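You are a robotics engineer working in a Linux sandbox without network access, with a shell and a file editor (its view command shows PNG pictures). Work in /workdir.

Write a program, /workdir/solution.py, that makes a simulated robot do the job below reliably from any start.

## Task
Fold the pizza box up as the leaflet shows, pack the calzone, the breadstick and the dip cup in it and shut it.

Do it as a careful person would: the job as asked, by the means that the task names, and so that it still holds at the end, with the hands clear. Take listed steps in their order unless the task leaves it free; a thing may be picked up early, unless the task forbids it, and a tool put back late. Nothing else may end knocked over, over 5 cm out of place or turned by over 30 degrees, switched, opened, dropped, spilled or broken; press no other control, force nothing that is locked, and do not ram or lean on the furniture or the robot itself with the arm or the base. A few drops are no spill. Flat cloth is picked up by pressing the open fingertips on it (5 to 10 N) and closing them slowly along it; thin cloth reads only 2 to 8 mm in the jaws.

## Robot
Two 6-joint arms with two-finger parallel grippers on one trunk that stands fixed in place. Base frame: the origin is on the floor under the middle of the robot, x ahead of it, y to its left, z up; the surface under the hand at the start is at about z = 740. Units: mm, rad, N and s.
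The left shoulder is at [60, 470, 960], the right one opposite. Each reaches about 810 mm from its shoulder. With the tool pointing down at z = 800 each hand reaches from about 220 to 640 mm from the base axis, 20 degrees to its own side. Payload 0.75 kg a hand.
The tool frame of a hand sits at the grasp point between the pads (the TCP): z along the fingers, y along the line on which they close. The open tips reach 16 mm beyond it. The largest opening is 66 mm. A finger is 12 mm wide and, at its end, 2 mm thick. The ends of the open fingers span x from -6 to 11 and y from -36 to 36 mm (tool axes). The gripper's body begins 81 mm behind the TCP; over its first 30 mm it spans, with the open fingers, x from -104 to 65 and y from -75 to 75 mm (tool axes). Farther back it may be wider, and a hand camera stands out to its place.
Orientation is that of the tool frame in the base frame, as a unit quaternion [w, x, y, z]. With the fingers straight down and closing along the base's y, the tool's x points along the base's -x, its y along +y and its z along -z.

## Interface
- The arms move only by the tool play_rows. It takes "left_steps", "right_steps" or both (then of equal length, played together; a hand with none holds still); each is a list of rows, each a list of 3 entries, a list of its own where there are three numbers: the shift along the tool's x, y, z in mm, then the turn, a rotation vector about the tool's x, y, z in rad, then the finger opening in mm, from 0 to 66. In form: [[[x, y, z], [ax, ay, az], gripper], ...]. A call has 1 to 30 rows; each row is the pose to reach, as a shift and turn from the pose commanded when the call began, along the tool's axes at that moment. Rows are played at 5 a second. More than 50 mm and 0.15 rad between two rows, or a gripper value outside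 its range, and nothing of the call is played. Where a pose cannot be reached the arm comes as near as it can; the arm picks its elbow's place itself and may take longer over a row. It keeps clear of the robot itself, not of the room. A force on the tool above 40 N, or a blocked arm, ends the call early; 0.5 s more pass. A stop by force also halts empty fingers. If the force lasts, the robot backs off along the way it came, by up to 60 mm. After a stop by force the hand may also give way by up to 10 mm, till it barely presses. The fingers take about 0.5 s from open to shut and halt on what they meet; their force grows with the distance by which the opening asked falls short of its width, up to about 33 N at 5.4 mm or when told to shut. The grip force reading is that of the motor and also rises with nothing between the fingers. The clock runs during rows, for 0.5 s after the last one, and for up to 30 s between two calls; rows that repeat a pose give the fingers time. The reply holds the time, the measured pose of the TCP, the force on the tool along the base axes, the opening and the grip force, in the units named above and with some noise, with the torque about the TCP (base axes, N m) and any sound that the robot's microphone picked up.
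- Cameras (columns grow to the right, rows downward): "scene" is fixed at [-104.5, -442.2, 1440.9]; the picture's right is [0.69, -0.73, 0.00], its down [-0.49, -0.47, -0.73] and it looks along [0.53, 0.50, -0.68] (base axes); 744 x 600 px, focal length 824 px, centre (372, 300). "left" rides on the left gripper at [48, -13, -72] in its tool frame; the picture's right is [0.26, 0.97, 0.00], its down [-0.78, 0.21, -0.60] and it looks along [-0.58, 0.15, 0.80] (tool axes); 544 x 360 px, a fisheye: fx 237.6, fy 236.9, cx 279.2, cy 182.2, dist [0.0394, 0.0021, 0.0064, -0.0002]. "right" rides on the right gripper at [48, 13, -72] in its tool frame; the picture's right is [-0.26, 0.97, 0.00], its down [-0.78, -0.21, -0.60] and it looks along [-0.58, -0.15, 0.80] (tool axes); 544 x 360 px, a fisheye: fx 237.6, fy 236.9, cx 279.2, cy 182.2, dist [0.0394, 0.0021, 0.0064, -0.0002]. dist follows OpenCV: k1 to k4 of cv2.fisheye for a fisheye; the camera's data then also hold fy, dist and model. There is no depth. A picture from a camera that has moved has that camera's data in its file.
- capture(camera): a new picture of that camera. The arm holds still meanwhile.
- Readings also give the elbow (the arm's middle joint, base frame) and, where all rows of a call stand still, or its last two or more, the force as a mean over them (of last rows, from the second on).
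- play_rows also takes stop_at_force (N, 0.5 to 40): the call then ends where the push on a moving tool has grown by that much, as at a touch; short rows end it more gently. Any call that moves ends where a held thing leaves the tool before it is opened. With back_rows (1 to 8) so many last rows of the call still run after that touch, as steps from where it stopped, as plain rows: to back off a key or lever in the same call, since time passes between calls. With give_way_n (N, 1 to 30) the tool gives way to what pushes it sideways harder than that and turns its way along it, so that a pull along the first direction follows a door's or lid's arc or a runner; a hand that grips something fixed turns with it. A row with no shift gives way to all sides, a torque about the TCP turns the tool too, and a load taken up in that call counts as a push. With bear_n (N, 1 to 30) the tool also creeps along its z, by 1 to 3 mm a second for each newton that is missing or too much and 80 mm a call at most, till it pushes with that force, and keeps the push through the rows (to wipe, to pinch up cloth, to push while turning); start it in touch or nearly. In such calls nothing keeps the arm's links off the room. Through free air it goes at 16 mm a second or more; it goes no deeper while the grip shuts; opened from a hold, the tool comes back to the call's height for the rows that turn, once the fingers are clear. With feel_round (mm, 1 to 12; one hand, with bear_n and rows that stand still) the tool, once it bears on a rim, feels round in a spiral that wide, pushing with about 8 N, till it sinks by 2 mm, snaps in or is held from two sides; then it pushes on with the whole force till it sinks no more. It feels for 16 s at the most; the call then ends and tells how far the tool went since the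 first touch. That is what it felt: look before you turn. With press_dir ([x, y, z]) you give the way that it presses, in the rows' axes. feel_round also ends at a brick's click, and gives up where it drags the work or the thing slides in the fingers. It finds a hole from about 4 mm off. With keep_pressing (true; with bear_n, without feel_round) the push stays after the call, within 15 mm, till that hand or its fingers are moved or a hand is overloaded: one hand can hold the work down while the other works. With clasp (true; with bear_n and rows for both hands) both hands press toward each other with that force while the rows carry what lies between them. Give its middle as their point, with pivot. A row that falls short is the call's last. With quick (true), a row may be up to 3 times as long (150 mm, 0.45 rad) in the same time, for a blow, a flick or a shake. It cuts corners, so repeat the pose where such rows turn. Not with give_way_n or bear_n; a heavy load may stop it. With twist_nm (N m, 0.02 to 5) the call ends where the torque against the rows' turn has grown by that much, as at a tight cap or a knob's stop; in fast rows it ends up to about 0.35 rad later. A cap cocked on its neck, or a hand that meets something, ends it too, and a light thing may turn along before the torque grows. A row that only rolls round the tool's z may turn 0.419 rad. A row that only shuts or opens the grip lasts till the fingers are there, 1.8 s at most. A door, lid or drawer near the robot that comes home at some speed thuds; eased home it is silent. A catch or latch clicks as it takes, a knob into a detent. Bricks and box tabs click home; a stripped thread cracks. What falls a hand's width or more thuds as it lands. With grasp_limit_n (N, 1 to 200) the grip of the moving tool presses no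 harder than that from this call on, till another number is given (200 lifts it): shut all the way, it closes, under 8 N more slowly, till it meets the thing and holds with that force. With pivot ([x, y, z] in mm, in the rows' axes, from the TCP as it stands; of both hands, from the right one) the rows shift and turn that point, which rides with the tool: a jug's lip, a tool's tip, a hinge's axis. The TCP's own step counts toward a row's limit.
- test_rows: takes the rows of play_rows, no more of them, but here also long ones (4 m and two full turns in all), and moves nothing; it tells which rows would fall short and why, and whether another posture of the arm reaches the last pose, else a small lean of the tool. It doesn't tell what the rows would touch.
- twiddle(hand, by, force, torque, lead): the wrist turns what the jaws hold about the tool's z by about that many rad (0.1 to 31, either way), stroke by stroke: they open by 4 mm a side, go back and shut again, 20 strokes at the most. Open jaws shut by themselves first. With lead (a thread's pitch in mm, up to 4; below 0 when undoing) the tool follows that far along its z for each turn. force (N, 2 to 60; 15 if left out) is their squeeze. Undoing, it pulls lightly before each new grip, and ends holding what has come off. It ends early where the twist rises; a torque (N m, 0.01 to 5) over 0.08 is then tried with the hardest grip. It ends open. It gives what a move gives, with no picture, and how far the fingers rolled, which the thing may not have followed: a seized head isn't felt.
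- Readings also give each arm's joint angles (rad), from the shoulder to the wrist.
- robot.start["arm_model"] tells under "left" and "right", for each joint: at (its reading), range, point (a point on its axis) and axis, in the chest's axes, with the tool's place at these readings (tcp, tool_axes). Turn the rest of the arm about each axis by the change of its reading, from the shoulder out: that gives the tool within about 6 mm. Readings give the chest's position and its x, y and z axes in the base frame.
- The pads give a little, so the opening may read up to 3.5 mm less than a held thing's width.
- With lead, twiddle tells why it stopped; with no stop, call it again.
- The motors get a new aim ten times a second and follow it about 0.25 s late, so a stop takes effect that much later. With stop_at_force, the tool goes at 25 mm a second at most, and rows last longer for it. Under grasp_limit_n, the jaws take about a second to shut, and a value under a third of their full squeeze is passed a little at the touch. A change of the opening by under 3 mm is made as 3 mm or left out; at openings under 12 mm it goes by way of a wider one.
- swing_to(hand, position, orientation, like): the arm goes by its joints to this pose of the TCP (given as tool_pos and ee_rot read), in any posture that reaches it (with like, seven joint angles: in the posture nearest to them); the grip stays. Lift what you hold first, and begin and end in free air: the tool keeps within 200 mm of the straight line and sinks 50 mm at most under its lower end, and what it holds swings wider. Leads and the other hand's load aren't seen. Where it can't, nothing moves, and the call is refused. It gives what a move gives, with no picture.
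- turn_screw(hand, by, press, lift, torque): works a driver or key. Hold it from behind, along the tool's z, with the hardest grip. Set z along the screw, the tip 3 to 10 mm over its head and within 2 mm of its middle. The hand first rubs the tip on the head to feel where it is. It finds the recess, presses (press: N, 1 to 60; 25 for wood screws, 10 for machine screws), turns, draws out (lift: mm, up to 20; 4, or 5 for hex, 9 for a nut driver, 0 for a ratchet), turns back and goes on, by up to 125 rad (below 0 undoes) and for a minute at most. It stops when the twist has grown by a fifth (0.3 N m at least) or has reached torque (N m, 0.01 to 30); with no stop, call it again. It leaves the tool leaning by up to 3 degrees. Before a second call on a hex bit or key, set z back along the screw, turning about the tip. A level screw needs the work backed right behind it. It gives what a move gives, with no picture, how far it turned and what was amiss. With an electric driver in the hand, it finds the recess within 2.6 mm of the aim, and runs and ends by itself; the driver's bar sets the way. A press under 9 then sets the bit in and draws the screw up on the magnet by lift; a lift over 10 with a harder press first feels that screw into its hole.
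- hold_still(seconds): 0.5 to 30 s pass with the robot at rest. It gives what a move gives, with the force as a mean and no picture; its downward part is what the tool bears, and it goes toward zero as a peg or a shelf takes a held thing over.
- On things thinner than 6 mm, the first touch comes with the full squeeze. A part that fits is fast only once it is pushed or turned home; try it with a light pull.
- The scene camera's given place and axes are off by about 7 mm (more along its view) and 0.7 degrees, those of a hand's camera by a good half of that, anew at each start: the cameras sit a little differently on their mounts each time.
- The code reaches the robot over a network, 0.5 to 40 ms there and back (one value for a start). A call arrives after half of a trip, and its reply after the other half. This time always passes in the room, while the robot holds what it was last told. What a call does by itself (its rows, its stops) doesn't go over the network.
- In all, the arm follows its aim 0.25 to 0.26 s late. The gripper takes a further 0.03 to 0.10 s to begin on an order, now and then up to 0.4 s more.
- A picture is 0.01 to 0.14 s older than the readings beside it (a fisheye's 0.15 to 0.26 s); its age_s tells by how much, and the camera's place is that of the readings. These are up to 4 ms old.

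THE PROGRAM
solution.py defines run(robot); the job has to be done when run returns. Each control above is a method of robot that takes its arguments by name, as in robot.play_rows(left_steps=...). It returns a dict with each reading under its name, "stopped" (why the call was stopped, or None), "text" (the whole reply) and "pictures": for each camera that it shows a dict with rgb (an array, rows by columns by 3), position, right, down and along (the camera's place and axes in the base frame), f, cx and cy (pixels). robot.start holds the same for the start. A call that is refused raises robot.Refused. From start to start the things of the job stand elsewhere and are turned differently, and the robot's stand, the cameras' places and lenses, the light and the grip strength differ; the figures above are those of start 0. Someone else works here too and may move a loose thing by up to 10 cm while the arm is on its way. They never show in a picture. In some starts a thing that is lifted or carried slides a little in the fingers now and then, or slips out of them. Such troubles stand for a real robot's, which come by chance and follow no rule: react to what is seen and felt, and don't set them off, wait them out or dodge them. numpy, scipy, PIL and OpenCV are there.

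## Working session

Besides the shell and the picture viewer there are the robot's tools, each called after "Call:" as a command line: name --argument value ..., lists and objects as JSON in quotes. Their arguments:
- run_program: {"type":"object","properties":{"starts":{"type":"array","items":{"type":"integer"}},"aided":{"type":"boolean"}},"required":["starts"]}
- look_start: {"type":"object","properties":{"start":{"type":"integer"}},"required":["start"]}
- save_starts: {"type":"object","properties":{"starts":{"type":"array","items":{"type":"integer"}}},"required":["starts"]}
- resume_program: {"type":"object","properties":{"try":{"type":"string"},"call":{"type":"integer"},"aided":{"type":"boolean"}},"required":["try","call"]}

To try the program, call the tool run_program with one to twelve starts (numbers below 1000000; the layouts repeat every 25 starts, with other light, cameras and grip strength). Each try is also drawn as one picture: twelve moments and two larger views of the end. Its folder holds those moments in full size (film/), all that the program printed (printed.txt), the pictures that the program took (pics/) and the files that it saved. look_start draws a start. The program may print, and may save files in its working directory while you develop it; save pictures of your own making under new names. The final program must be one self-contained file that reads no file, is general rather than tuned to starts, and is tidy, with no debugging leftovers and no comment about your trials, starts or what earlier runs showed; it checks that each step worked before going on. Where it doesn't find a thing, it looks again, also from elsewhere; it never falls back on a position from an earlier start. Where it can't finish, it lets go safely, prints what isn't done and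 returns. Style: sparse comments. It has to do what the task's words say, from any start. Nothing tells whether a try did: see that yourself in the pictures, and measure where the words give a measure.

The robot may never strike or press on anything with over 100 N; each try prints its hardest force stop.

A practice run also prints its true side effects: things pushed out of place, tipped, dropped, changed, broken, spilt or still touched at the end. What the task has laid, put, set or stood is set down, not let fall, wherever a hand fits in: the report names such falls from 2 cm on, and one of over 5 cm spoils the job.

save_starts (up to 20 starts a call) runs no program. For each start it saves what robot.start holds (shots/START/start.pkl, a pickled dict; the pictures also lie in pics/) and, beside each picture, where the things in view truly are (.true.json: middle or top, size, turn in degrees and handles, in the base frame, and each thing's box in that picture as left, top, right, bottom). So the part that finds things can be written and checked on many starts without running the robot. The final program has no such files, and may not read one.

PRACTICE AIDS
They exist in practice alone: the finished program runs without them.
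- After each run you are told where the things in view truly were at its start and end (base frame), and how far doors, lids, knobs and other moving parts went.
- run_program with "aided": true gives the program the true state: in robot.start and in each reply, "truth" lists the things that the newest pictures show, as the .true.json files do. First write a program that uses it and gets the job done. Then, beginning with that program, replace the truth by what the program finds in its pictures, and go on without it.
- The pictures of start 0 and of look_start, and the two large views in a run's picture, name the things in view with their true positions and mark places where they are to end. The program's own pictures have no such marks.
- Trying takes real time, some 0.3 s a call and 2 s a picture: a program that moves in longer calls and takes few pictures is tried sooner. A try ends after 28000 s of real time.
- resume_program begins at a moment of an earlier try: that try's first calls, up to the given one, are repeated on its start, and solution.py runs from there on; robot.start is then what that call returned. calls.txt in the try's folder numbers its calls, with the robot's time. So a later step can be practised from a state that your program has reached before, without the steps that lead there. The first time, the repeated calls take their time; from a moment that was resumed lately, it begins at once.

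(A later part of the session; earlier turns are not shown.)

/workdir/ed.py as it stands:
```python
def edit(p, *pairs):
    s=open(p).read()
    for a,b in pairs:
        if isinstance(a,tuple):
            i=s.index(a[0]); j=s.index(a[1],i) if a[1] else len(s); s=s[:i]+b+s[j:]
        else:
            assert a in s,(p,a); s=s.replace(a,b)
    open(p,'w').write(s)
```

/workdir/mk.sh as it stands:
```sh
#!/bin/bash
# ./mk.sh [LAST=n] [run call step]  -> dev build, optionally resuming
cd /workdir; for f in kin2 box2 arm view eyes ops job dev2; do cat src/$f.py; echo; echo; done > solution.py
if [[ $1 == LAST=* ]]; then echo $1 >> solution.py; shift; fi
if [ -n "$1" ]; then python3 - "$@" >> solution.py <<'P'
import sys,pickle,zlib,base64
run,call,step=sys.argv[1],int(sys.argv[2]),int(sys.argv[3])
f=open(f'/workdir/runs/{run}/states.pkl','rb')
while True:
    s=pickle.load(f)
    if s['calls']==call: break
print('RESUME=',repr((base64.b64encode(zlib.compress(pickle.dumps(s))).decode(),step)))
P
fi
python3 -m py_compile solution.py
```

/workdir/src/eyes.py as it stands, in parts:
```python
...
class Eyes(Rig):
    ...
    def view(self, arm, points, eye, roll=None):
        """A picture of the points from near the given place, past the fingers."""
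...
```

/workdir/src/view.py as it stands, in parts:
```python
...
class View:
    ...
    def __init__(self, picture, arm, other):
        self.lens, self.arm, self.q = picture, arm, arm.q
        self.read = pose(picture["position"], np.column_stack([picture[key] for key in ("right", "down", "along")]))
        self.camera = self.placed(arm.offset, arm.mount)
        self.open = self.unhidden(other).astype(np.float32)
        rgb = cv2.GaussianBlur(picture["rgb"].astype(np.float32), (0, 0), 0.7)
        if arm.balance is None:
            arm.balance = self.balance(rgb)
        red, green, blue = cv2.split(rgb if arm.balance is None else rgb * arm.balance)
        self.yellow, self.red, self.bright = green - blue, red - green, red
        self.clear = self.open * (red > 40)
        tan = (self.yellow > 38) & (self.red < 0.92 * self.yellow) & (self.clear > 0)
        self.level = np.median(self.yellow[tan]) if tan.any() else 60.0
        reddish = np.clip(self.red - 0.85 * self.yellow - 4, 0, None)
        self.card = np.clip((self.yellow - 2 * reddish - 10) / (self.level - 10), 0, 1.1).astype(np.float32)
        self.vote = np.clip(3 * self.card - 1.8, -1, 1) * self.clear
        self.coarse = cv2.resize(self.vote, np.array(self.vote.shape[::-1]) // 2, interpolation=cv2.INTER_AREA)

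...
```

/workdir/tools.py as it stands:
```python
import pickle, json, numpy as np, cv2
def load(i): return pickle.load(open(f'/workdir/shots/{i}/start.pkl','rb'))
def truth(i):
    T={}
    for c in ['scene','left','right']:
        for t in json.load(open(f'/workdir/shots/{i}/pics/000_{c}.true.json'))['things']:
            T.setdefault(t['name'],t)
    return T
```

```bash
cd /workdir && cat src/job.py src/main.py
```

```text
TRAY = ["near side", "far side", *FRONT_EARS, *DOUBLE_WALL]


class Job(Hands):
    """The leaflet's steps, each repeated until a look shows that it worked."""

    def __init__(self, robot):
        super().__init__(robot)
        self.ideal = None

    def back_off(self):
        """Let go with both hands and draw the fingers out along their own length."""
        for arm in sorted((self.left, self.right), key=lambda arm: np.any(arm.step.push)):
            if arm.at[2, 3] > TABLE + 170 and not np.any(arm.step.push):
                continue
            step = Step(arm.at, min(66, arm.width + 14))
            self.play({arm: [Step(arm.at, arm.width)] + [step] * 2}, grasp_limit_n=200)
            way = [step.moved(-s * step.T[:3, 2] + Z * s / 8) for s in np.arange(15, 121, 15)]
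            while way and self.merit(arm, [step] + way, list(PANELS), NOTHING) < -1:
                way.pop()
            if way:
                self.play({arm: arm.line(way)})

    def until(self, what, done, act, look, tries=5):
        ideal = self.ideal
        for _ in range(tries):
            if done():
                break
            try:
                self.settle(30)
                act()
            except Stuck as trouble:
                self.back_off()
                if isinstance(trouble, NoWay):
                    self.make_way(trouble.possible)
            look()
        self.ideal = ideal
        if not done():
            raise Stuck(f"could not {what}")

    def places(self):
        """Where the box would stand on the table and clear of other things, the nearest to the ideal place first."""
        points = apply(inv(self.box.place), each(self.box.rim_frames(), RIM))
        points = points[points[:, 2] < 40, :2][::2]
        if self.box.angles["front"] + self.box.angles["top"] < 20:
            points = np.vstack([points, [(-30, -212), (0, -212)]])
        ideal = np.array([max(self.ideal[0], self.edge + 98), self.ideal[1]])
        spots = ideal + np.mgrid[-80:41:10, -60:121:5].reshape(2, -1).T
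        spots = spots[spots[:, 0] >= max(self.edge + 98, 290)]
        room = cKDTree(self.things[:, :2]).query(spots[:, None] + points, distance_upper_bound=14)[0].min(1)
        spots = spots[room >= min(14, room.max())]
        return [pose([*spot, TABLE]) for spot in sorted(spots, key=lambda spot: np.linalg.norm(spot - ideal))]

    def make_way(self, possible):
        """Slide the box to a place at which a piece of work is within reach."""
        box, tried = self.box, []
        for place in self.places():
            if all(gap(place, other)[0] > 18 for other in tried):
                tried.append(place)
                self.box = Box(place, box.angles)
                found, self.box = possible(), box
                if found:
                    self.ideal = place[:2, 3]
                    return self.settle(5)

    def settle(self, tolerance=12):
        """Bring the box to its work place."""
        L, R = self.left, self.right
        for passes in range(7):
            goal = self.places()[0]
            shift, angle = gap(self.box.place, goal)
            if shift < tolerance + 2 * passes and deg(angle) < 0.3 * (tolerance + 2 * passes) or self.box.angles["lid"] > 45:
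                return
            goals = [blend(self.box.place, goal, share) for share in (1, 0.5, 0.25)]
            drags = [(self.drag, place, (R, L)) for place in goals]
            drags.insert(1 if shift > tolerance else 3, (self.drag, pose(goal[:3, 3], self.box.place[:3, :3]), (L,)))
            carries = [(self.carry, place, arm, name) for place in goals for arm in (L, R)
                       for name in ("near side", "far side") if self.box.angles[name] > 80]
            for move, *how in carries + drags:
                try:
                    move(*how)
                except NoWay:
                    continue
                except Stuck:
                    self.back_off()
                break
            self.inspect(L)

    def bend(self, name, least, act, also=(), tries=5):
        def look():
            self.inspect(self.left, {name: 40} | dict(also))

        self.until(f"fold the {name}", lambda: self.box.angles[name] >= least, act, look, tries)

    def side_walls(self):
        self.settle()
        for name in ("near side", "far side"):
            self.bend(name, 28, lambda: self.pinch(self.left, name, 0, 82), tries=15)
        for name in ("near side", "far side"):
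            ears = {ear: 25 for ear in CREASES if PANELS[ear].parent == name}
            self.bend(name, 84, lambda: self.sweep(self.left, name, 165, 10, 13, FRONT_SPOTS), ears)

    def ears(self):
        for name in ("near back ear", "far back ear", "near front ear", "far front ear"):
            self.bend(name, 72, lambda: self.turn_ear(self.left, name), {PANELS[name].parent: 6})

    def front_wall(self):
        self.bend("front", 25, lambda: self.raise_front(self.right), {"top": 15, "inner": 12, "near side": 6})

    def inner_wall(self):
        def clicked():
            return self.clicks >= 2

        def look():
            self.inspect(self.right, {} if clicked() else {"front": 35, "top": 20, "inner": 35})

        def press():
            if pressed and not clicked():
                self.roll(self.right)
            self.go(self.right, *self.press_front(self.right, 0, 25, (0, 8, 16, 24)))
            pressed.append(True)

        self.until("crease the wall's top", lambda: self.box.angles["top"] + self.box.angles["inner"] > 42,
                   lambda: self.crease_top(self.right), lambda: self.inspect(self.left, {"front": 15, "top": 25}))
        self.ideal = (385, 100 - max(0, self.edge - 287))
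        pressed = []
        self.settle()
        self.until("roll the inner wall over", lambda: clicked() or self.box.angles["front"] > 78, lambda: self.roll(self.right), look, 6)
        self.fixed = {name: 90 for name in TRAY}
        self.expect(self.fixed)
        self.until("lock the inner wall", lambda: pressed and clicked(), press, look, 5)

    def wings_and_flap(self):
        self.settle()
        for name, middle in (("near wing", 245), ("far wing", 245), ("flap", 0)):
            self.bend(name, 54, lambda: self.pinch(self.left, name, middle, 115), tries=15)
        for name in ("near wing", "far wing"):
            self.bend(name, 86, lambda: self.sweep(self.left, name, 178, 225, 10, WING_SPOTS))

    def back_wall(self):
        self.bend("back", 6, lambda: self.lift_lid(self.left), {"back": 15, "lid": 12})
        self.bend("back", 27, lambda: self.raise_back(self.left), {"back": 25, "lid": 20, "flap": 8})

    def seek_food(self, food):
        """Look over the board and the box until all three things are seen."""
        found = {}
        self.let_go(self.right)
        self.park(self.left)
        board = self.things[np.abs(self.things[:, 1] + 180) < 200]
        board = board[board[:, 0] < self.behind + 200]
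        places = [item.foot for item in food.values()] or [np.median(board, 0) if len(board) else np.array([450, -200, TABLE])]
        places += [self.box.place[:3, 3], *[np.array([x, y, TABLE]) for y in (-200, 0, -330) for x in (400, 600)]]
        for place in places:
            if any(np.linalg.norm(place - item.foot) < 40 for item in found.values()):
                continue
            points = place + np.mgrid[-120:121:60, -50:51:50, 0:1].reshape(3, -1).T
            found = self.find_food(self.view(self.right, points, place + Z * 270)) | found
            if len(found) == len(FOOD):
                return found
        raise Stuck("cannot see the " + " and the ".join(name for name in FOOD if name not in found))

    def pack(self):
        food = {}

        def look():
            food.update(self.seek_food(food))

        def inside(name):
            item = food[name]
            along = turn(Z * rad(item.heading))[:, 0] * (item.size[0] - item.size[1]) / 2
            ends = apply(inv(self.box.place), [item.foot + along, item.foot - along])[:, :2]
            return name in self.packed and np.abs(ends).max() + item.size[1] / 2 < 80

        self.settle()
        look()
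        for name in [*FOOD, *FOOD]:
            self.until(f"pack the {name}", lambda: inside(name), lambda: self.put_in(self.right, name, food), look, 8)

    def close(self):
        def lid():
            return self.box.angles["back"] + self.box.angles["lid"]

        def look():
            self.park(self.right)
            self.inspect(self.left, {"back": 6, "lid": 25, "flap": 8}, 220)

        self.inspect(self.left, {"back": 12, "lid": 12})
        self.until("shut the lid", lambda: lid() > 175, lambda: self.shut() if lid() < 150 else self.press_lid(), look)

    def begin(self):
        self.calibrate()
        self.ideal = (385, 215)
        self.behind = max(385, self.edge + 98) + 175

    def withdraw(self):
        """Let go and take both hands away, as far as that can be done."""
        for move in (self.back_off, lambda: self.park(self.right), lambda: self.park(self.left)):
            with suppress(Stuck, self.robot.Refused):
                move()

    def attempt(self, step):
        """Do a step, with a fresh look and another go if it gets stuck; returns what stopped it, if anything."""
        trouble = None
        for _ in range(3):
            try:
                if trouble and self.ideal is not None:
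                    self.inspect(self.left, {name: 10 for name, angle in self.box.angles.items() if angle > 5})
                return step(self)
            except (Stuck, self.robot.Refused) as error:
                trouble = error
                self.withdraw()
        return trouble


STEPS = [(Job.begin, "finding the box"), (Job.side_walls, "the side walls"), (Job.ears, "the ears"),
         (Job.front_wall, "the front wall"), (Job.inner_wall, "the inner wall"), (Job.wings_and_flap, "the wings and the flap"),
         (Job.back_wall, "the back wall"), (Job.pack, "packing the food"), (Job.close, "shutting the lid")]
def run(robot):
    job = Job(robot)
    for done, (step, _) in enumerate(STEPS):
        trouble = job.attempt(step)
        if trouble:
            print(f"Stopped: {trouble}. Not done: {', '.join(what for _, what in STEPS[done:])}.")
            return
    job.withdraw()
    print("The box is folded, packed and shut.")
```

```bash
cd /workdir && cat src/arm.py src/box2.py
```

```text
STIFFNESS = np.array([75, 300, 310, 58, 115, 12]) * 1000
TIP = np.array([2.5, 0, 16])
PLATFORM = (175, 833)
BODY = np.array([(0, -52, -97, 27), (0, 52, -97, 27), (0, -18, -103, 32), (0, 18, -103, 32), (-79, 0, -105, 29),
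                 (-45, 0, -115, 26), (48, 0, -82, 22), (0, 0, -135, 38), (0, 0, -168, 36), (0, 0, -200, 38)], float)
NOTHING = np.zeros((1, 3)), np.zeros(1)
KNUCKLES = np.array([14, 26, 40, 56, 74])


class Stuck(Exception):
    """The work cannot go on from here."""


class Again(Stuck):
    """This attempt went wrong; look, and make another."""


class NoWay(Stuck):
    """A piece of work is out of reach; possible() tells whether it still is with the box elsewhere."""

    def __init__(self, text, possible):
        super().__init__(text)
        self.possible = possible


class Step:
    """A tool pose with its opening, the force to exert at a point of the tool, and the box's shape by then."""

    def __init__(self, T, width, push=(0, 0, 0), point=TIP, box=None):
        self.T, self.width, self.box = T, width, box
        self.push, self.point = np.array(push, float), np.array(point, float)

    def toward(self, other, s):
        point = self.point + s * (other.point - self.point)
        T = blend(self.T @ pose(self.point), other.T @ pose(other.point), s) @ pose(-point)
        return Step(T, self.width + s * (other.width - self.width), self.push + s * (other.push - self.push), point)

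    def moved(self, shift=(0, 0, 0), width=None, push=(0, 0, 0)):
        return Step(pose(shift) @ self.T, self.width if width is None else width, push, self.point, self.box)


def finger(p, R, width, side=0, push=(0, 0, 0), order=None):
    """The step that puts one fingertip (or the middle between them) at p."""
    point = TIP + Y * side * width / 2
    return Step(pose(p - R @ point, R), width if order is None else order, push, point)


def tip_corner(R, direction, width):
    """The point of the fingertips that is foremost in a direction."""
    return TIP + np.clip(8 * direction @ R, -1, 1) * [6, width / 2 + 2, 0]


def corner(p, R, width, push=(0, 0, 0)):
    """The step that puts the lowest corner of the fingertips at p."""
    point = tip_corner(R, -Z, width)
    return Step(pose(p - R @ point, R), width, push, point)


def leaning(heading, tilt, roll=0):
    """Tool axes with the wrist leaning toward a heading; the jaws are level at roll 0 and 180."""
    d = np.array([np.cos(rad(heading)), np.sin(rad(heading)), 0])
    return axes(-Z * np.cos(rad(tilt)) - d * np.sin(rad(tilt)), cross(d, Z)) @ turn(Z * rad(roll))


class Arm:
    def __init__(self, start, name):
        self.name = name
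        self.chain = Chain(start["arm_model"][name], np.array(start["chest position"]))
        self.offset, self.mount, self.balance = np.zeros(6), np.zeros(6), None
        self.low = np.maximum(self.chain.limits[:, 0], [-9, -9, 0.3, -9, 0.2, -9])
        self.high = np.minimum(self.chain.limits[:, 1], [9, 9, 2.6, 9, 2.1, 9])
        self.read(start)
        self.eye = apply(inv(self.raw), start["pictures"][name]["position"])
        self.sync()

    def read(self, reply):
        w, x, y, z = reply[self.name + "_ee_rot"]
        self.joints = list(reply[self.name + "_joint angles"])
        self.q = np.array(self.joints)[self.chain.used]
        self.raw = pose(reply[self.name + "_tool_pos"], Rotation.from_quat([x, y, z, w]).as_matrix())
        self.force = np.array(reply[self.name + "_wrist_force"])
        self.width = reply[self.name + "_width"]
        self.squeeze = reply[self.name + "_gripper_force"]

    @property
    def at(self):
        return self.chain.tool(self.q + self.offset) @ inv(self.chain.tool(self.q)) @ self.raw

    def correct(self, offset, mount):
        self.aim, self.strain = self.aim + offset - self.offset, self.strain + offset - self.offset
        self.offset, self.mount = offset, mount
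        self.step = Step(self.chain.tool(self.aim), self.step.width)

    def sync(self):
        self.step = Step(self.at, self.width)
        self.aim = self.strain = self.q + self.offset
        self.side = np.zeros(6)
        self.command, self.anchored = self.raw, False

    def room(self, q):
        """How far the joints are from their limits."""
        return min((q - self.offset - self.low).min(), (self.high - q + self.offset).min())

    def balls(self, q, width):
        """Spheres that cover the fingers, the hand and the arm."""
        elbow, wrist, T, _ = self.chain.links(q)
        s = np.r_[KNUCKLES, KNUCKLES]
        side = np.repeat([-1, 1], len(KNUCKLES))
        fingers = np.column_stack([2.5 - 0.055 * s, side * (width / 2 + 0.2 * s), 16 - s, 4.5 + 0.19 * s])
        hand = np.vstack([fingers, BODY])
        links = [a + (b - a) * k for a, b in ((wrist, elbow), (elbow, self.chain.shoulder)) for k in np.arange(1, 7) / 6]
        return np.vstack([apply(T, hand[:, :3]), links]), np.r_[hand[:, 3], np.full(len(links), 42)]

    def lead(self, step):
        """The pose to command so that the soft arm ends in the step, with its force."""
        q = self.chain.solve(step.T)
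        if q is None or np.abs(q - self.aim).max() > 0.9:
            raise Stuck(f"the {self.name} arm cannot reach {step.T[:3, 3].round()}")
        elbow, wrist, T, axis = self.chain.links(q)
        pivot = np.array([self.chain.shoulder] * 2 + [elbow] + [wrist] * 3)
        bend = np.cross(apply(T, step.point) - pivot, step.push)
        bend = np.sum(axis * bend, 1) / STIFFNESS
        load = np.sum(axis * np.cross(wrist + 90 * T[:3, 2] - pivot, -Z), 1) / 1000
        strain = q + 0.05 * bend
        self.side = np.clip(self.side + (strain - self.strain) / 0.001, -1, 1)
        self.aim, self.step, self.strain = q, step, strain
        sag = load * [0, 0.041, 0.027, 0.11, 0.04, 0]
        rub = np.array([0.0016, 0.004 + 0.021 * abs(load[1]), 0.007, 0.0036, 0.0037, 0.0035])
        rub *= np.where(self.side * bend < 0, np.maximum(0, 1 - np.abs(bend) / rub), 1)
        return self.chain.tool(q - self.offset - sag + bend + rub * self.side)

    def line(self, goals, pace=25, angle=0.1):
        a, steps = self.step, []
        for b in goals:
            d, t = gap(a.T, b.T)
            n = int(max(d / pace, t / angle, np.linalg.norm(b.push - a.push) / 6)) + 1
            steps += [a.toward(b, (i + 1) / n) for i in range(n)]
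            a = b
        return steps


class Rig:
    """Moves both arms, clear of each other and of the room."""

    def __init__(self, robot):
        self.robot = robot
        self.left, self.right = Arm(robot.start, "left"), Arm(robot.start, "right")
        self.box = None
        self.behind = 560
        self.loose, self.packed = np.empty((0, 4)), {}
        self.clicks = 0

    def other(self, arm):
        return self.right if arm is self.left else self.left

    def take(self, reply):
        self.left.read(reply)
        self.right.read(reply)
        self.clicks += str(reply.get("heard", "")).count("click")

    def anchor(self, arm):
        """Make the commanded pose known again; rows are counted from it."""
        command = arm.lead(arm.step)
        x, y, z, w = Rotation.from_matrix(command[:3, :3]).as_quat()
        try:
            reply = self.robot.swing_to(hand=arm.name, position=command[:3, 3].tolist(), orientation=[w, x, y, z], like=arm.joints)
        except self.robot.Refused:
            return
        self.take(reply)
        if reply["stopped"]:
            arm.sync()
        else:
            arm.command, arm.anchored = command, True

    def recover(self, moved):
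        """A stop lets both arms go slack: anchor them, and bring an arm that stood still back to its work."""
        kept = {arm: arm.step for arm in (self.left, self.right) if arm not in moved}
        for arm in (self.left, self.right):
            arm.sync()
        for arm in (self.left, self.right):
            self.anchor(arm)
        for arm, step in kept.items():
            if np.any(step.push):
                self.play({arm: arm.line([step.moved(), step], 5)}, again=False)

    def play(self, plans, again=True, **options):
        """Play steps on one or both arms; False if that was cut short."""
        rows, last = [], {arm: arm.command for arm in plans}
        for j in range(max(map(len, plans.values()))):
            steps = {arm: plan[min(j, len(plan) - 1)] for arm, plan in plans.items()}
            poses = {arm: arm.lead(step) for arm, step in steps.items()}
            n = int(max(np.max(np.array(gap(last[arm], poses[arm])) / (48, 0.145)) for arm in plans)) + 1
            rows += [{arm: (blend(last[arm], poses[arm], (i + 1) / n), steps[arm].width) for arm in plans} for i in range(n)]
            last = poses
        for i in range(0, len(rows), 30):
            part, call = rows[i:i + 30], {}
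            for arm in plans:
                moves = [(inv(arm.command) @ row[arm][0], row[arm][1]) for row in part]
                call[arm.name + "_steps"] = [[D[:3, 3].tolist(), turn_of(D[:3, :3]).tolist(), float(np.clip(width, 0, 66))]
                                             for D, width in moves]
                arm.command = part[-1][arm][0]
            reply = self.robot.play_rows(**call, **options)
            self.take(reply)
            if reply["stopped"] or any("out of reach" in key for key in reply):
                self.recover(plans if again else (self.left, self.right))
                return False
        return True

    def do(self, plans, **options):
        if not self.play(plans, **options):
            raise Again("a move was cut short")

    def go(self, arm, *goals, pace=25, angle=0.1, **options):
        self.do({arm: arm.line(goals, pace, angle)}, **options)

    def grip(self, arm, width, rows=2, **options):
        self.do({arm: [arm.step.moved(width=width, push=arm.step.push)] * rows}, **options)

    @staticmethod
    def apart(a, b):
        return (cdist(a[0], b[0]) - a[1][:, None] - b[1]).min() - 10

    def clearance(self, arm, q, width, box=None, touch=(), beside=None):
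        """The least room to spare around the arm, in mm; the fingers may touch the named panels."""
        centre, radius = arm.balls(q, width)
        n = 2 * len(KNUCKLES)
        x, z = centre[:, 0], centre[:, 2]
        out = np.column_stack([x - PLATFORM[0], z - PLATFORM[1]])
        platform = np.linalg.norm(np.maximum(out, 0), axis=1) + np.minimum(out.max(1), 0)
        leaflet = (self.behind + 0.75 * (z - TABLE) - x) * 0.8
        leaflet += np.maximum(0, -80 - centre[:, 1]) * 3
        room = [(platform - radius).min() - 4, (leaflet - radius).min(), (z - radius)[n:].min() - TABLE - 8]
        room.append((np.linalg.norm(centre - arm.chain.shoulder, axis=1) - radius)[:n + len(BODY)].min() - 130)
        if beside is None:
            beside = self.other(arm).balls(self.other(arm).aim, self.other(arm).step.width)
        room.append(self.apart((centre, radius), beside))
        box = box or self.box
        for balls in [self.loose] + [np.c_[apply(box.place, balls[:, :3]), balls[:, 3]] for balls in self.packed.values()]:
            room.append((cdist(centre, balls[:, :3]) - radius[:, None] - balls[:, 3]).min(initial=99) - 4)
        if box is not None and len(box.raised()[0]):
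            points, names = box.raised()
            apart = cdist(centre[:n + len(BODY)], points) - radius[:n + len(BODY), None]
            apart[n:] -= 5
            apart[:n, np.isin(names, touch)] = np.inf
            room.append(apart.min())
        return min(room)

    def merit(self, arm, steps, touch=(), beside=None):
        """How comfortably the arm can go through the steps; below zero it cannot."""
        merit, last = 1.0, None
        for step in steps:
            q = arm.chain.solve(step.T)
            if q is None or last is not None and np.abs(q - last).max() > 2:
                return -9
            merit, last = min(merit, (arm.room(q) - 0.03) / 0.15), q
            if merit < 0:
                return merit - 1
        for step in steps:
            merit = min(merit, self.clearance(arm, arm.chain.solve(step.T), step.width, step.box, touch, beside) / 15)
            if merit < -1:
                break
        return merit

    def choose(self, arm, ways, steps_of, touch=(), beside=None):
        """Of (cost, way) pairs, the way with the best merit for its cost; None if none is possible."""
        best, found = -np.inf, None
        for cost, way in sorted(ways, key=lambda pair: pair[0]):
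            if 1 - cost <= best:
                break
            merit = self.merit(arm, steps_of(way), touch, beside)
            if merit >= 0 and merit - cost > best:
                best, found = merit - cost, way
        return found

    def route(self, arm, goal, width):
        """Joint postures that lead to the goal through free air."""
        def between(a, b, fine=1.0):
            n = int(np.abs((b - a) / [0.045, 0.045, 0.045, 0.09, 0.09, 0.11]).max() * fine) + 1
            return [a + (b - a) * (i + 1) / n for i in range(n)]

        def free(a, b):
            return all(self.clearance(arm, q, width) >= least and arm.chain.tool(q)[2, 3] > floor for q in between(a, b, 0.8))

        start = arm.aim
        least = min(10, self.clearance(arm, start, width) - 2, self.clearance(arm, goal, width) - 2)
        floor = min(TABLE + 70, arm.chain.tool(start)[2, 3] - 4, arm.chain.tool(goal)[2, 3] - 4)
        if free(start, goal):
            return between(start, goal)
        random = np.random.default_rng(0)
        for spread in np.linspace(0.1, 1, 150):
            lift = spread * random.normal([-0.3, -0.5, 0.1, 0, 0, 0], [0.3, 0.25, 0.25, 0.3, 0.3, 0.3])
            share = random.uniform(0, 0.5)
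            a, b = (np.clip(start + (goal - start) * s + lift, arm.low + 0.15, arm.high - 0.15) for s in (share, 1 - share))
            if free(start, a) and free(b, goal) and free(a, b):
                return between(start, a) + between(a, b) + between(b, goal)
        raise Stuck(f"the {self.name} arm finds no free way")

    def park(self, arm):
        self.travel(arm, Step(pose([330, 440 * np.sign(arm.chain.shoulder[1]), 960], axes(-Z, Y)), 40))

    def travel(self, arm, goal):
        q = arm.chain.solve(goal.T)
        if q is None:
            raise Stuck(f"the {arm.name} arm cannot reach {goal.T[:3, 3].round()}")
        other = self.other(arm)
        if self.apart(arm.balls(q, goal.width), other.balls(other.aim, other.step.width)) < 0 and not np.any(other.step.push):
            self.park(other)
        for _ in range(3):
            if not arm.anchored:
                self.anchor(arm)
            path = self.route(arm, q, max(goal.width, arm.step.width))
            steps = [Step(arm.chain.tool(p), goal.width) for p in [arm.aim, *path, q]]
            if self.play({arm: steps}) and arm.anchored:
                arm.step = goal
                return
        raise Stuck(f"the {arm.name} arm is held up on its way")
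TABLE = 740.0
CARD = 3.0


def mirrored(half):
    return half + [(-x, y) for x, y in half[::-1]]


def blank():
    """Each panel's parent, outward direction, crease distance and outline on the flat blank."""
    panels = {
        "base": (None, (0, 0), 0, mirrored([(86.5, -91.5), (86.5, 91.5)])),
        "front": ("base", (0, -1), 91.5, mirrored([(86.5, -142.6), (86.5, -91.5)])),
        "top": ("front", (0, -1), 142.6, mirrored([(83.8, -149.4), (83.8, -142.6)])),
        "inner": ("top", (0, -1), 149.4, mirrored([(80.8, -198.7), (83.8, -149.4)])),
        "back": ("base", (0, 1), 91.5, mirrored([(86.5, 91.5), (86.5, 142.8)])),
        "lid": ("back", (0, 1), 142.8, mirrored([(82, 142.8), (82, 316.2)])),
        "flap": ("lid", (0, 1), 316.2, mirrored([(77.4, 316.2), (65.5, 358.4)])),
    }
    for s, n in ((-1, "near "), (1, "far ")):
        for name, parent, out, crease, outline in (
            ("side", "base", (s, 0), 86.5, [(86.5, -88.2), (137.6, -88.2), (137.6, 88.2), (86.5, 88.2)]),
            ("front ear", n + "side", (0, -1), 88.2,
             [(88.5, -148), (125.7, -148), (135.7, -128.2), (135.7, -88.2), (88.5, -88.2)]),
            ("back ear", n + "side", (0, 1), 88.2,
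             [(88.5, 88.2), (135.7, 88.2), (135.7, 126.8), (125.7, 146.6), (88.5, 146.6)]),
            ("wing", "lid", (s, 0), 82,
             [(82, 147), (94.6, 152.6), (105.9, 163.4), (115.7, 178.2), (125.1, 196.6), (125.1, 292.3), (82, 309.4)]),
        ):
            panels[n + name] = (parent, out, crease, [(s * x, y) for x, y in outline[::s]])
    return {name: Panel(*p) for name, p in panels.items()}


class Panel:
    def __init__(self, parent, out, crease, outline):
        self.parent = parent
        self.out = np.array([*out, 0.0])
        self.along = np.cross(self.out, Z)
        self.hinge = self.out * crease + Z * CARD / 2
        self.outline = np.array(outline, float)
        self.span = (self.outline @ self.out[:2]).max() - crease
        self.length = np.ptp(self.outline @ self.along[:2])
        edge = np.roll(self.outline, -1, 0) - self.outline
        self.normals = edge[:, ::-1] * [1, -1] / np.linalg.norm(edge, axis=1)[:, None]
        self.reach = np.sum(self.normals * self.outline, 1)
        rim = [np.linspace(a, a + e, int(np.linalg.norm(e) / 9) + 1, endpoint=False) for a, e in zip(self.outline, edge)]
        grid = np.mgrid[-140:140:20, -200:360:20].reshape(2, -1).T
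        self.rim = np.insert(np.vstack(rim), 2, CARD / 2, 1)
        self.cloud = np.insert(np.vstack([*rim, grid[self.covers(grid, -5)]]), 2, CARD / 2, 1)

    def point(self, across, radius, height=0.0):
        """A point of the flat blank: along the crease (as x or y), out from it and above the underside."""
        return np.abs(self.along) * across + self.hinge + self.out * radius + Z * (height - CARD / 2)

    def covers(self, points, margin=0.0):
        return np.all(points[..., :2] @ self.normals.T - self.reach < margin, -1)


PANELS = blank()
CREASES = list(PANELS)[1:]
RIM = np.vstack([panel.rim for panel in PANELS.values()])
RIM_STEP = np.vstack([np.roll(panel.rim, -1, 0) - panel.rim for panel in PANELS.values()])
RIM_PANEL = np.concatenate([[i] * len(panel.rim) for i, panel in enumerate(PANELS.values())])


class Box:
    def __init__(self, place, angles=None):
        self.place = place
        self.angles = {name: 0.0 for name in PANELS} | (angles or {})
        self.frames, self.cloud = {}, None

    def bent(self, angles):
        return Box(self.place, self.angles | angles)

    def varied(self, x):
        """Shifted (mm) and turned (degrees) in its own axes, and with each crease bent further."""
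        angles = {name: max(self.angles[name] + a, -80 if name.endswith("ear") else -5) for name, a in zip(CREASES, x[6:])}
        return Box(self.place @ pose(x[:3], turn(rad(x[3:6]))), angles)

    def on_table(self):
        return Box(pose([*self.place[:2, 3], TABLE], turn(Z * rad(self.yaw))), self.angles)

    @property
    def yaw(self):
        return deg(np.arctan2(self.place[1, 0], self.place[0, 0]))

    def rim_frames(self):
        return np.array([self.frame(name) for name in PANELS])[RIM_PANEL]

    def frame(self, name):
        """From the flat blank to the room, for one panel."""
        panel = PANELS[name]
        if panel.parent is None:
            return self.place
        if name not in self.frames:
            self.frames[name] = self.frame(panel.parent) @ about(panel.hinge, panel.along, rad(self.angles[name]))
        return self.frames[name]

    def raised(self):
        """Points on the panels that stand off the table, and the panel of each."""
        if self.cloud is None:
            points = np.vstack([apply(self.frame(name), panel.cloud) for name, panel in PANELS.items()])
            names = np.concatenate([[name] * len(panel.cloud) for name, panel in PANELS.items()])
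            high = points[:, 2] > TABLE + 8
            self.cloud = points[high], names[high]
        return self.cloud


def finger_points(width):
    """Points on the edges of both fingers, in the tool frame."""
    s = np.arange(0, 60, 1.5)
    return np.vstack([np.column_stack([x, side * (width / 2 + y), 16 - s])
                      for x in (-3.5 - 0.28 * s, 8.5 + 0.17 * s) for y in (0.1 * s, 2 + 0.38 * s) for side in (-1, 1)])


def against(box, name, across, radius, R, width=0, torque=0.0, drop=0.0):
    """The step in which the fingers touch a panel's outer face, with their tips near the given spot."""
    panel, F = PANELS[name], box.frame(name)
    back = -F[:3, 2]
    if back[2] < 0:
        back = unit(back * [1, 1, 0])
    spot = apply(F, panel.point(across, radius))
    spot[2] = max(spot[2] - drop, TABLE + 5)
    T = pose(spot - R @ tip_corner(R, F[:3, 2], width), R)
    points = finger_points(width)
    flat, way = apply(inv(F) @ T, points), F[:3, :3].T @ back
    shift = flat[:, 2] / -way[2]
    flat += shift[:, None] * way
    shift -= 1000 * ~panel.covers(flat, 0.5)
    weight = np.exp((shift - shift.max()) / 0.5)
    weight /= weight.sum()
    T[:3, 3] += back * (shift.max() if shift.max() > -500 else 0)
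    lever = max((weight @ flat - panel.hinge) @ panel.out, 20)
    push = F[:3, 2] * [1, 1, np.interp(F[2, 2], [-0.75, -0.3, 0, 0.1], [2.4, 1, 1, 0.55])]
    return Step(T, width, push / (push @ F[:3, 2]) * torque / lever, weight @ points, box)


def beside(step, name, margin):
    """The step drawn back from a panel's outer face, so far that the fingers can rise past it."""
    F = step.box.frame(name)
    back = unit(-F[:3, 2] * [1, 1, 0])
    panel, fingers = apply(F, PANELS[name].cloud), apply(step.T, finger_points(step.width))
    near = (cdist(panel @ cross(back, Z)[:, None], fingers @ cross(back, Z)[:, None]) < 12) & (panel[:, 2:] > fingers[:, 2] - 4)
    overlap = (panel @ back)[:, None] - fingers @ back
    return step.moved(back * (overlap[near].max(initial=0) + margin))
```

```bash
cd /workdir && cat src/kin2.py && cat src/dev2.py && cat vt.py
```

```text
from collections import namedtuple
from contextlib import suppress

import numpy as np
import cv2
from scipy.optimize import least_squares
from scipy.spatial import cKDTree
from scipy.spatial.distance import cdist
from scipy.spatial.transform import Rotation

X, Y, Z = np.eye(3)
rad, deg = np.radians, np.degrees


def unit(v):
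    v = np.asarray(v, float)
    return v / np.linalg.norm(v)


def turn(vector):
    return cv2.Rodrigues(np.asarray(vector, float))[0]


def turn_of(R):
    return Rotation.from_matrix(R).as_rotvec()


def cross(a, b):
    return np.array([a[1] * b[2] - a[2] * b[1], a[2] * b[0] - a[0] * b[2], a[0] * b[1] - a[1] * b[0]])


def pose(p=(0, 0, 0), R=None):
    T = np.eye(4)
    T[:3, 3] = p
    if R is not None:
        T[:3, :3] = R
    return T


def inv(T):
    return pose(-T[:3, :3].T @ T[:3, 3], T[:3, :3].T)


def apply(T, points):
    return np.asarray(points, float) @ T[:3, :3].T + T[:3, 3]


def about(point, axis, angle):
    R = turn(np.asarray(axis, float) * angle)
    return pose(np.asarray(point, float) - R @ point, R)


def axes(z, y):
    z = unit(z)
    y = unit(y - z * np.dot(y, z))
    return np.column_stack([cross(y, z), y, z])


def blend(A, B, s):
    R = A[:3, :3] @ turn(s * turn_of(A[:3, :3].T @ B[:3, :3]))
    return pose(A[:3, 3] + s * (B[:3, 3] - A[:3, 3]), R)


def gap(A, B):
    return np.linalg.norm(A[:3, 3] - B[:3, 3]), np.linalg.norm(turn_of(A[:3, :3].T @ B[:3, :3]))


class Chain:
    """Kinematics of one arm, from the robot's arm model."""

    def __init__(self, model, chest):
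        used = [i for i, a in enumerate(model["axis"]) if np.linalg.norm(a) > 0.5]
        self.used = used
        self.limits = np.array(model["range"])[used]
        point = np.array(model["point"])[used] + chest
        axis = np.array(model["axis"])[used]
        self.shoulder = point[1]
        self.upper = np.linalg.norm(point[2] - point[1])
        self.fore = np.linalg.norm(point[4] - point[2])
        self.hand = np.linalg.norm(np.array(model["tcp"]) + chest - point[4])
        self.bend = np.arccos((point[2] - point[1])[2] / self.upper) - model["at"][1]
        self.sign = np.sign(axis[0][2])

    def links(self, q):
        """Elbow, wrist, tool pose and the joints' axes."""
        R0 = turn(Z * self.sign * q[0])
        elbow = self.shoulder + R0 @ turn(Y * (q[1] + self.bend)) @ Z * self.upper
        R2 = R0 @ turn(Y * (q[1] + q[2]))
        wrist = elbow + R2[:, 2] * self.fore
        R3 = R2 @ turn(Z * self.sign * q[3])
        R = R3 @ turn(Y * q[4]) @ turn(Z * self.sign * q[5])
        axis = [Z * self.sign, R0[:, 1], R0[:, 1], R2[:, 2] * self.sign, R3[:, 1], R[:, 2] * self.sign]
        return elbow, wrist, pose(wrist + R[:, 2] * self.hand, R), np.array(axis)

    def tool(self, q):
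        return self.links(q)[2]

    def jacobian(self, q):
        elbow, wrist, T, axis = self.links(q)
        point = np.array([self.shoulder, self.shoulder, elbow, wrist, wrist, wrist])
        return np.vstack([np.cross(axis, T[:3, 3] - point).T, axis.T])

    def solve(self, T):
        """The elbow-up joint angles that reach T, or None."""
        d = T[:3, 3] - T[:3, 2] * self.hand - self.shoulder
        reach = np.linalg.norm(d)
        if not 150 < reach < self.upper + self.fore - 1:
            return None
        heading = np.arctan2(d[1], d[0])
        lean = np.arccos(d[2] / reach)
        a = np.arccos((self.upper ** 2 + reach ** 2 - self.fore ** 2) / (2 * self.upper * reach))
        b = np.arccos((self.fore ** 2 + reach ** 2 - self.upper ** 2) / (2 * self.fore * reach))
        W = (turn(Z * heading) @ turn(Y * (lean + b))).T @ T[:3, :3]
        return np.array([self.sign * heading, lean - a - self.bend, a + b + self.bend,
                         self.sign * np.arctan2(W[1, 2], W[0, 2]),
                         np.arccos(np.clip(W[2, 2], -1, 1)),
                         self.sign * np.arctan2(W[2, 1], -W[2, 0])])
import pickle, sys, time
np.set_printoptions(suppress=True, precision=1, linewidth=200)
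TRUE_NAMES = {"front wall": "front", "wall top": "top", "inner wall": "inner", "back wall": "back", "lid flap": "flap"}
SHORT = {name: "".join(w[0] for w in name.split()) if " " in name else name[:2] for name in CREASES}


class Dev:
    """Logging and comparison with the truth; not part of the final program."""

    def __init__(self, robot):
        self.T, self._old, self.views, self.calls, self.t0 = {}, {}, [], 0, time.time()
        self.file = open("log.txt", "w", buffering=1)
        super().__init__(robot)
        self.note(robot.start); self.changes()

    def say(self, *a):
        print(*a, file=self.file)

    def note(self, r):
        self.T.update({t["name"].replace("pizza box", "").strip(): t for t in r.get("truth", [])})

    def true_box(self):
        b = self.T.get("")
        if b is None: return self.box
        return Box(pose([b["centre"][0], b["centre"][1], 740], turn(Z * rad(b["yaw"]))),
                   {TRUE_NAMES.get(n, n).replace("left", "near").replace("right", "far").replace("lid wing", "wing"): t["now"] for n, t in self.T.items() if "now" in t})

    def changes(self):
        if "" not in self.T: return ""
        b = self.true_box()
        now = {"@": f"{b.place[0, 3]:.0f},{b.place[1, 3]:.0f},{b.yaw:.0f}" + (f" tilt{self.T['']['tilt']}" if self.T[""]["tilt"] else "")} | {SHORT[n]: f"{a + 0:.0f}".replace("-0", "0") for n, a in b.angles.items() if n != "base"}
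        for n in ("calzone", "breadstick", "dip cup", "serving board"):
            if n in self.T: now[n[:3]] = str([int(v) for v in self.T[n]["centre"]] + [int(self.T[n]["yaw"]), int(self.T[n]["tilt"])]).replace(" ", "")
        old, self._old = self._old, now
        return " ".join(f"{k}={v}" for k, v in now.items() if old.get(k, "0") != v)

    def where(self):
        f, names = sys._getframe(2), []
        while f and len(names) < 1:
            if f.f_code.co_name not in ("go", "do", "grip", "play", "rise", "take", "where", "snap", "view", "travel", "approach", "track", "<lambda>", "recover", "anchor"): names.append(f"{f.f_code.co_name}:{f.f_lineno}")
            f = f.f_back
        return "<".join(names)

    def take(self, r):
        super().take(r)
        self.note(r); self.calls += 1
        if r["stopped"]: self.say("  STOP", self.where(), str(r["stopped"])[:110], self.left.force.round(), self.right.force.round())
        odd = {key: v for key, v in r.items() if "reach" in key or "hear" in key}
        if odd: self.say("  ODD", str(odd)[:160])

    def play(self, plans, **k):
        ok = super().play(plans, **k)
        if sys._getframe(1).f_code.co_name != "travel":
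            self.say(f"  {self.calls} {self.where()}", *[f"{h.name[0].upper()} e{(apply(h.at, h.step.point) - apply(h.step.T, h.step.point)).round().astype(int).tolist()} F{h.force.round().astype(int).tolist()} w{h.width:.1f}/{h.squeeze:.0f}".replace(", ", ",") for h in plans], self.changes())
        return ok

    def go(self, arm, *goals, **k):
        if sys._getframe(1).f_code.co_name in globals().get("SPLIT", ()):
            for goal in goals: super().go(arm, goal, **k)
        else: super().go(arm, *goals, **k)

    def snap(self, arm):
        if self.calls > globals().get("MAXCALL", 9999): raise SystemExit
        r = self.robot.capture(camera=arm.name); self.note(r); self.calls += 1
        v = View(r["pictures"][arm.name], arm, self.other(arm))
        o = self.other(arm)
        v.log = dict(call=self.calls, where=self.where(), hand=arm.name, lens=v.lens | {"rgb": cv2.imencode(".png", v.lens["rgb"])[1]},
                     arms={h.name: dict(q=h.q, raw=h.raw, width=h.width, offset=h.offset, mount=h.mount) for h in (arm, o)},
                     box=(self.box.place, dict(self.box.angles)), true=(self.true_box().place, self.true_box().angles), T=dict(self.T), fixed=dict(self.fixed), tracks=[])
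        with open("views.pkl", "ab") as f: pickle.dump(v.log, f)
        return v

    def compare(self, box, names=()):
        t = self.true_box()
        return f"d={(box.place[:2, 3] - t.place[:2, 3]).round().astype(int).tolist()} {box.yaw - t.yaw:.0f} ".replace(", ", ",") + " ".join(f"{SHORT[n]}={box.angles[n]:.0f}/{t.angles[n]:.0f}" for n in CREASES if n in names or abs(box.angles[n] - t.angles[n]) > 7)

    def track(self, views, creases={}, shift=4, yaw=1.5):
        fit, view = super().track(views, creases, shift, yaw), views[-1]
        with open("views.pkl", "ab") as f: pickle.dump(dict(track=(self.calls, creases, shift, yaw)), f)
        self.say(f"{self.calls} {self.where()} {view.arm.name[0]} {fit.hits}/{fit.shown} s{100 * fit.stray:.0f}", self.compare(fit.box, [n for n in creases if creases[n] > 10]))
        return fit

    def adjust(self, sights):
        m = super().adjust(sights)
        self.last_adjust = f"{len(sights)} misfit {m:.1f} " + self.compare(self.box)
        self.say(self.calls, "cal", sights[-1][0].arm.name[0], sights[-1][1].hits, self.last_adjust)
        return m

    def calibrate(self):
        super().calibrate()
        for h in (self.left, self.right): self.say(h.name, (h.offset * 100).round(1).tolist(), h.mount[:3].round(1).tolist(), deg(h.mount[3:]).round(1).tolist())
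        self.say("edge", self.edge)
        pickle.dump(self.bare, open("bare.pkl", "wb"))
        print("cal", self.last_adjust, "edge", self.edge)

    def find_food(self, view, *a):
        found = super().find_food(view, *a)
        self.say(self.calls, "food", *[f"{n[:3]} d={(it.foot - [*self.T[n]['centre'][:2], self.T[n]['foot_top_z'][0]]).round(1).tolist()} h={(it.heading - self.T[n]['yaw'] + 90) % 180 - 90:.0f} m{it.misfit:.2f}" if n in self.T else n for n, it in found.items()])
        return found

    def until(self, what, done, act, look, tries=5):
        def logged():
            if self.calls > globals().get("MAXCALL", 9999): raise SystemExit
            self.say("==", what, "call", self.calls, "t", int(time.time() - self.t0))
            self.save()
            try:
                act()
            except Stuck as e:
                self.say("!!", type(e).__name__, e); print("!!", self.calls, what, e)
                raise
        super().until(what, done, logged, look, tries)

    def plan(self, arm, ways, steps_of, what, *a, **k):
        way = super().plan(arm, ways, steps_of, what, *a, **k)
        self.say("  plan", what, [w for w in (way if isinstance(way, tuple) else [way]) if np.ndim(w) < 2])
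        return way

    def withdraw(self):
        self.say("!! withdraw", sys.exc_info()[1])
        super().withdraw()

    def drag(self, goal, *a):
        self.say("== drag to", goal[:2, 3].round(), "call", self.calls)
        try:
            super().drag(goal, *a)
        except Stuck as e:
            self.say("!!", type(e).__name__, e)
            raise

    def carry(self, goal, *a):
        self.say("== carry to", goal[:2, 3].round(), a[0].name, a[1], "call", self.calls)
        try:
            super().carry(goal, *a)
        except Stuck as e:
            self.say("!!", type(e).__name__, e)
            raise

    KEEP = "packed bare edge things loose fixed card_yellow ideal behind clicks calls T".split()

    def save(self):
        state = {k: getattr(self, k) for k in self.KEEP} | {"box": (self.box.place, self.box.angles)}
        for h in (self.left, self.right):
            state[h.name] = {k: v for k, v in vars(h).items() if k not in ("chain", "step")} | {"step": vars(h.step) | {"box": None}}
        with open("states.pkl", "ab") as f: pickle.dump(state, f)

    def restore(self, state):
        for k in self.KEEP: setattr(self, k, state.get(k, {}))
        self.seen = self.box = Box(*state["box"])
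        for h in (self.left, self.right):
            vars(h).update({k: v for k, v in state[h.name].items() if k != "step"}); h.step = Step(**state[h.name]["step"])


class G(Dev, Job):
    pass


def run(robot, state=None, first=0, last=99):
    if "RESUME" in globals():
        import base64, zlib
        state, first = pickle.loads(zlib.decompress(base64.b64decode(RESUME[0]))), RESUME[1]
        robot.start.setdefault("pictures", {})
        for h in ("left", "right"): robot.start["pictures"].setdefault(h, {"position": np.zeros(3)})
    g = G(robot)
    import cProfile; prof = cProfile.Profile()
    if "PROFILE" in globals(): prof.enable()
    if state: g.restore(state); g.changes()
    try:
        for i, (step, what) in list(enumerate(STEPS))[first:globals().get("LAST", 99)]:
            g.say("######", i, what, "call", g.calls)
            if i: g.save()
            trouble = g.attempt(step)
            if trouble: raise Stuck(trouble)
        g.withdraw()
        print("ALL DONE")
    except (Stuck, SystemExit) as e:
        print("STUCK in", what, e); g.say("STUCK", e)
    g._old = {}
    if "PROFILE" in globals(): prof.disable(); prof.dump_stats("prof.out")
    print(g.calls, "calls", int(time.time() - g.t0), "s", g.changes())
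"""Offline vision helpers."""
from tools import *
import time
for f in ("kin2","box2","arm","view"): exec(open(f"/workdir/src/{f}.py").read())
np.set_printoptions(suppress=True,precision=1,linewidth=200)
def draw(v,box,extra=None):
    im=(255*(v.lens['rgb']/255)**.8).astype(np.uint8).copy()
    im[v.clear==0]=im[v.clear==0]//2+np.array([0,0,60],np.uint8)
    flat,seen,normal,shown,found=v.edges(box,3)
    px=v.project(each(box.rim_frames(),flat))
    for p,s,f in zip(px,shown,found):
        if abs(p).max()<2000: cv2.circle(im,tuple((p*16).astype(int)),20 if s else 8,(0,255,0) if f else (255,0,0) if s else (0,0,255),-1,16,4)
    if extra: cv2.putText(im,extra,(5,350),0,.5,(255,255,255))
    return im
def sheet(ims,cols=3,path='/workdir/v/a.png'):
    ims=list(ims)+[ims[0]*0]*(-len(ims)%cols)
    cv2.imwrite(path,np.vstack([np.hstack(ims[k:k+cols]) for k in range(0,len(ims),cols)])[...,::-1])
def views(run):
    """Logged pictures of a run as View objects (with .log)."""
    i=int(run.split('start')[-1])%25; d=load(i); out=[]; bal={}
    with open(f'/workdir/runs/{run}/views.pkl','rb') as f:
        while True:
            try: e=pickle.load(f)
            except EOFError: break
            if 'track' in e: out[-1].log['tracks'].append(e['track']); continue
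            arms={}
            for h,s in e['arms'].items():
                a=arms[h]=Arm(d,h); a.q,a.raw,a.width,a.offset,a.mount=s['q'],s['raw'],s['width'],s['offset'],s['mount']; a.balance=bal.get(h)
            v=View(e['lens']|{'rgb':cv2.imdecode(e['lens']['rgb'],1)},arms[e['hand']],arms['left' if e['hand']=='right' else 'right'])
            bal[e['hand']]=v.arm.balance; v.log=e; v.box=Box(*e['box']); v.true=Box(*e['true']); out.append(v)
    return out
```

```bash
cd /workdir && cp src/view.py /tmp/view0.py && python3 - <<'P'
from ed import edit
edit('src/view.py',("        self.card = np.clip((self.yellow - 2 * reddish - 10) / (self.level - 10), 0, 1.1).astype(np.float32)\n",
"        full = self.level * np.interp(red, [45, 95], [0.62, 1])\n        self.card = np.clip((self.yellow - 2 * reddish - 10) / (full - 10), 0, 1.1).astype(np.float32)\n"))
P
time OMP_NUM_THREADS=1 timeout 570 python3 ev.py '087*'
```

```text
448 rms 2.67 >6: 21 >10: 8 t 1.04
087_start12 257 top prior 50 got 39 true 53 share 0.88
087_start3 257 top prior 40 got 34 true 49 share 0.92
087_start3 257 inner prior 9 got 14 true 1 share 0.92
087_start3 269 top prior 36 got 31 true 49 share 0.98
087_start3 269 inner prior 14 got 19 true 1 share 0.98
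087_start6 356 top prior 45 got 37 true 48 share 0.85
087_start8 321 top prior 88 got 67 true 79 share 0.92
087_start8 321 inner prior 88 got 123 true 100 share 0.92
real	2m40.382s
user	5m4.605s
sys	0m1.765s
```

```bash
cd /workdir && cp src/view.py /tmp/view1.py && for v in "[45, 95], [0.55, 1]" "[45, 110], [0.6, 1]" "[50, 100], [0.62, 0.9]"; do sed "s/\[45, 95\], \[0.62, 1\]/$v/" /tmp/view1.py > src/view.py; echo "== $v"; OMP_NUM_THREADS=1 python3 ev.py '087*' | head -1; done; cp /tmp/view1.py src/view.py
```

```text
== [45, 95], [0.55, 1]
448 rms 2.71 >6: 19 >10: 9 t 0.99
== [45, 110], [0.6, 1]
448 rms 2.73 >6: 22 >10: 8 t 1.07
== [50, 100], [0.62, 0.9]
448 rms 2.76 >6: 23 >10: 10 t 1.0
```

```bash
cd /workdir && sed -i 's/ears = {ear: 25 for ear/ears = {ear: 15 for ear/' src/job.py && ./mk.sh && echo 'MAXCALL=1100' >> solution.py
```

```text
(no output)
```

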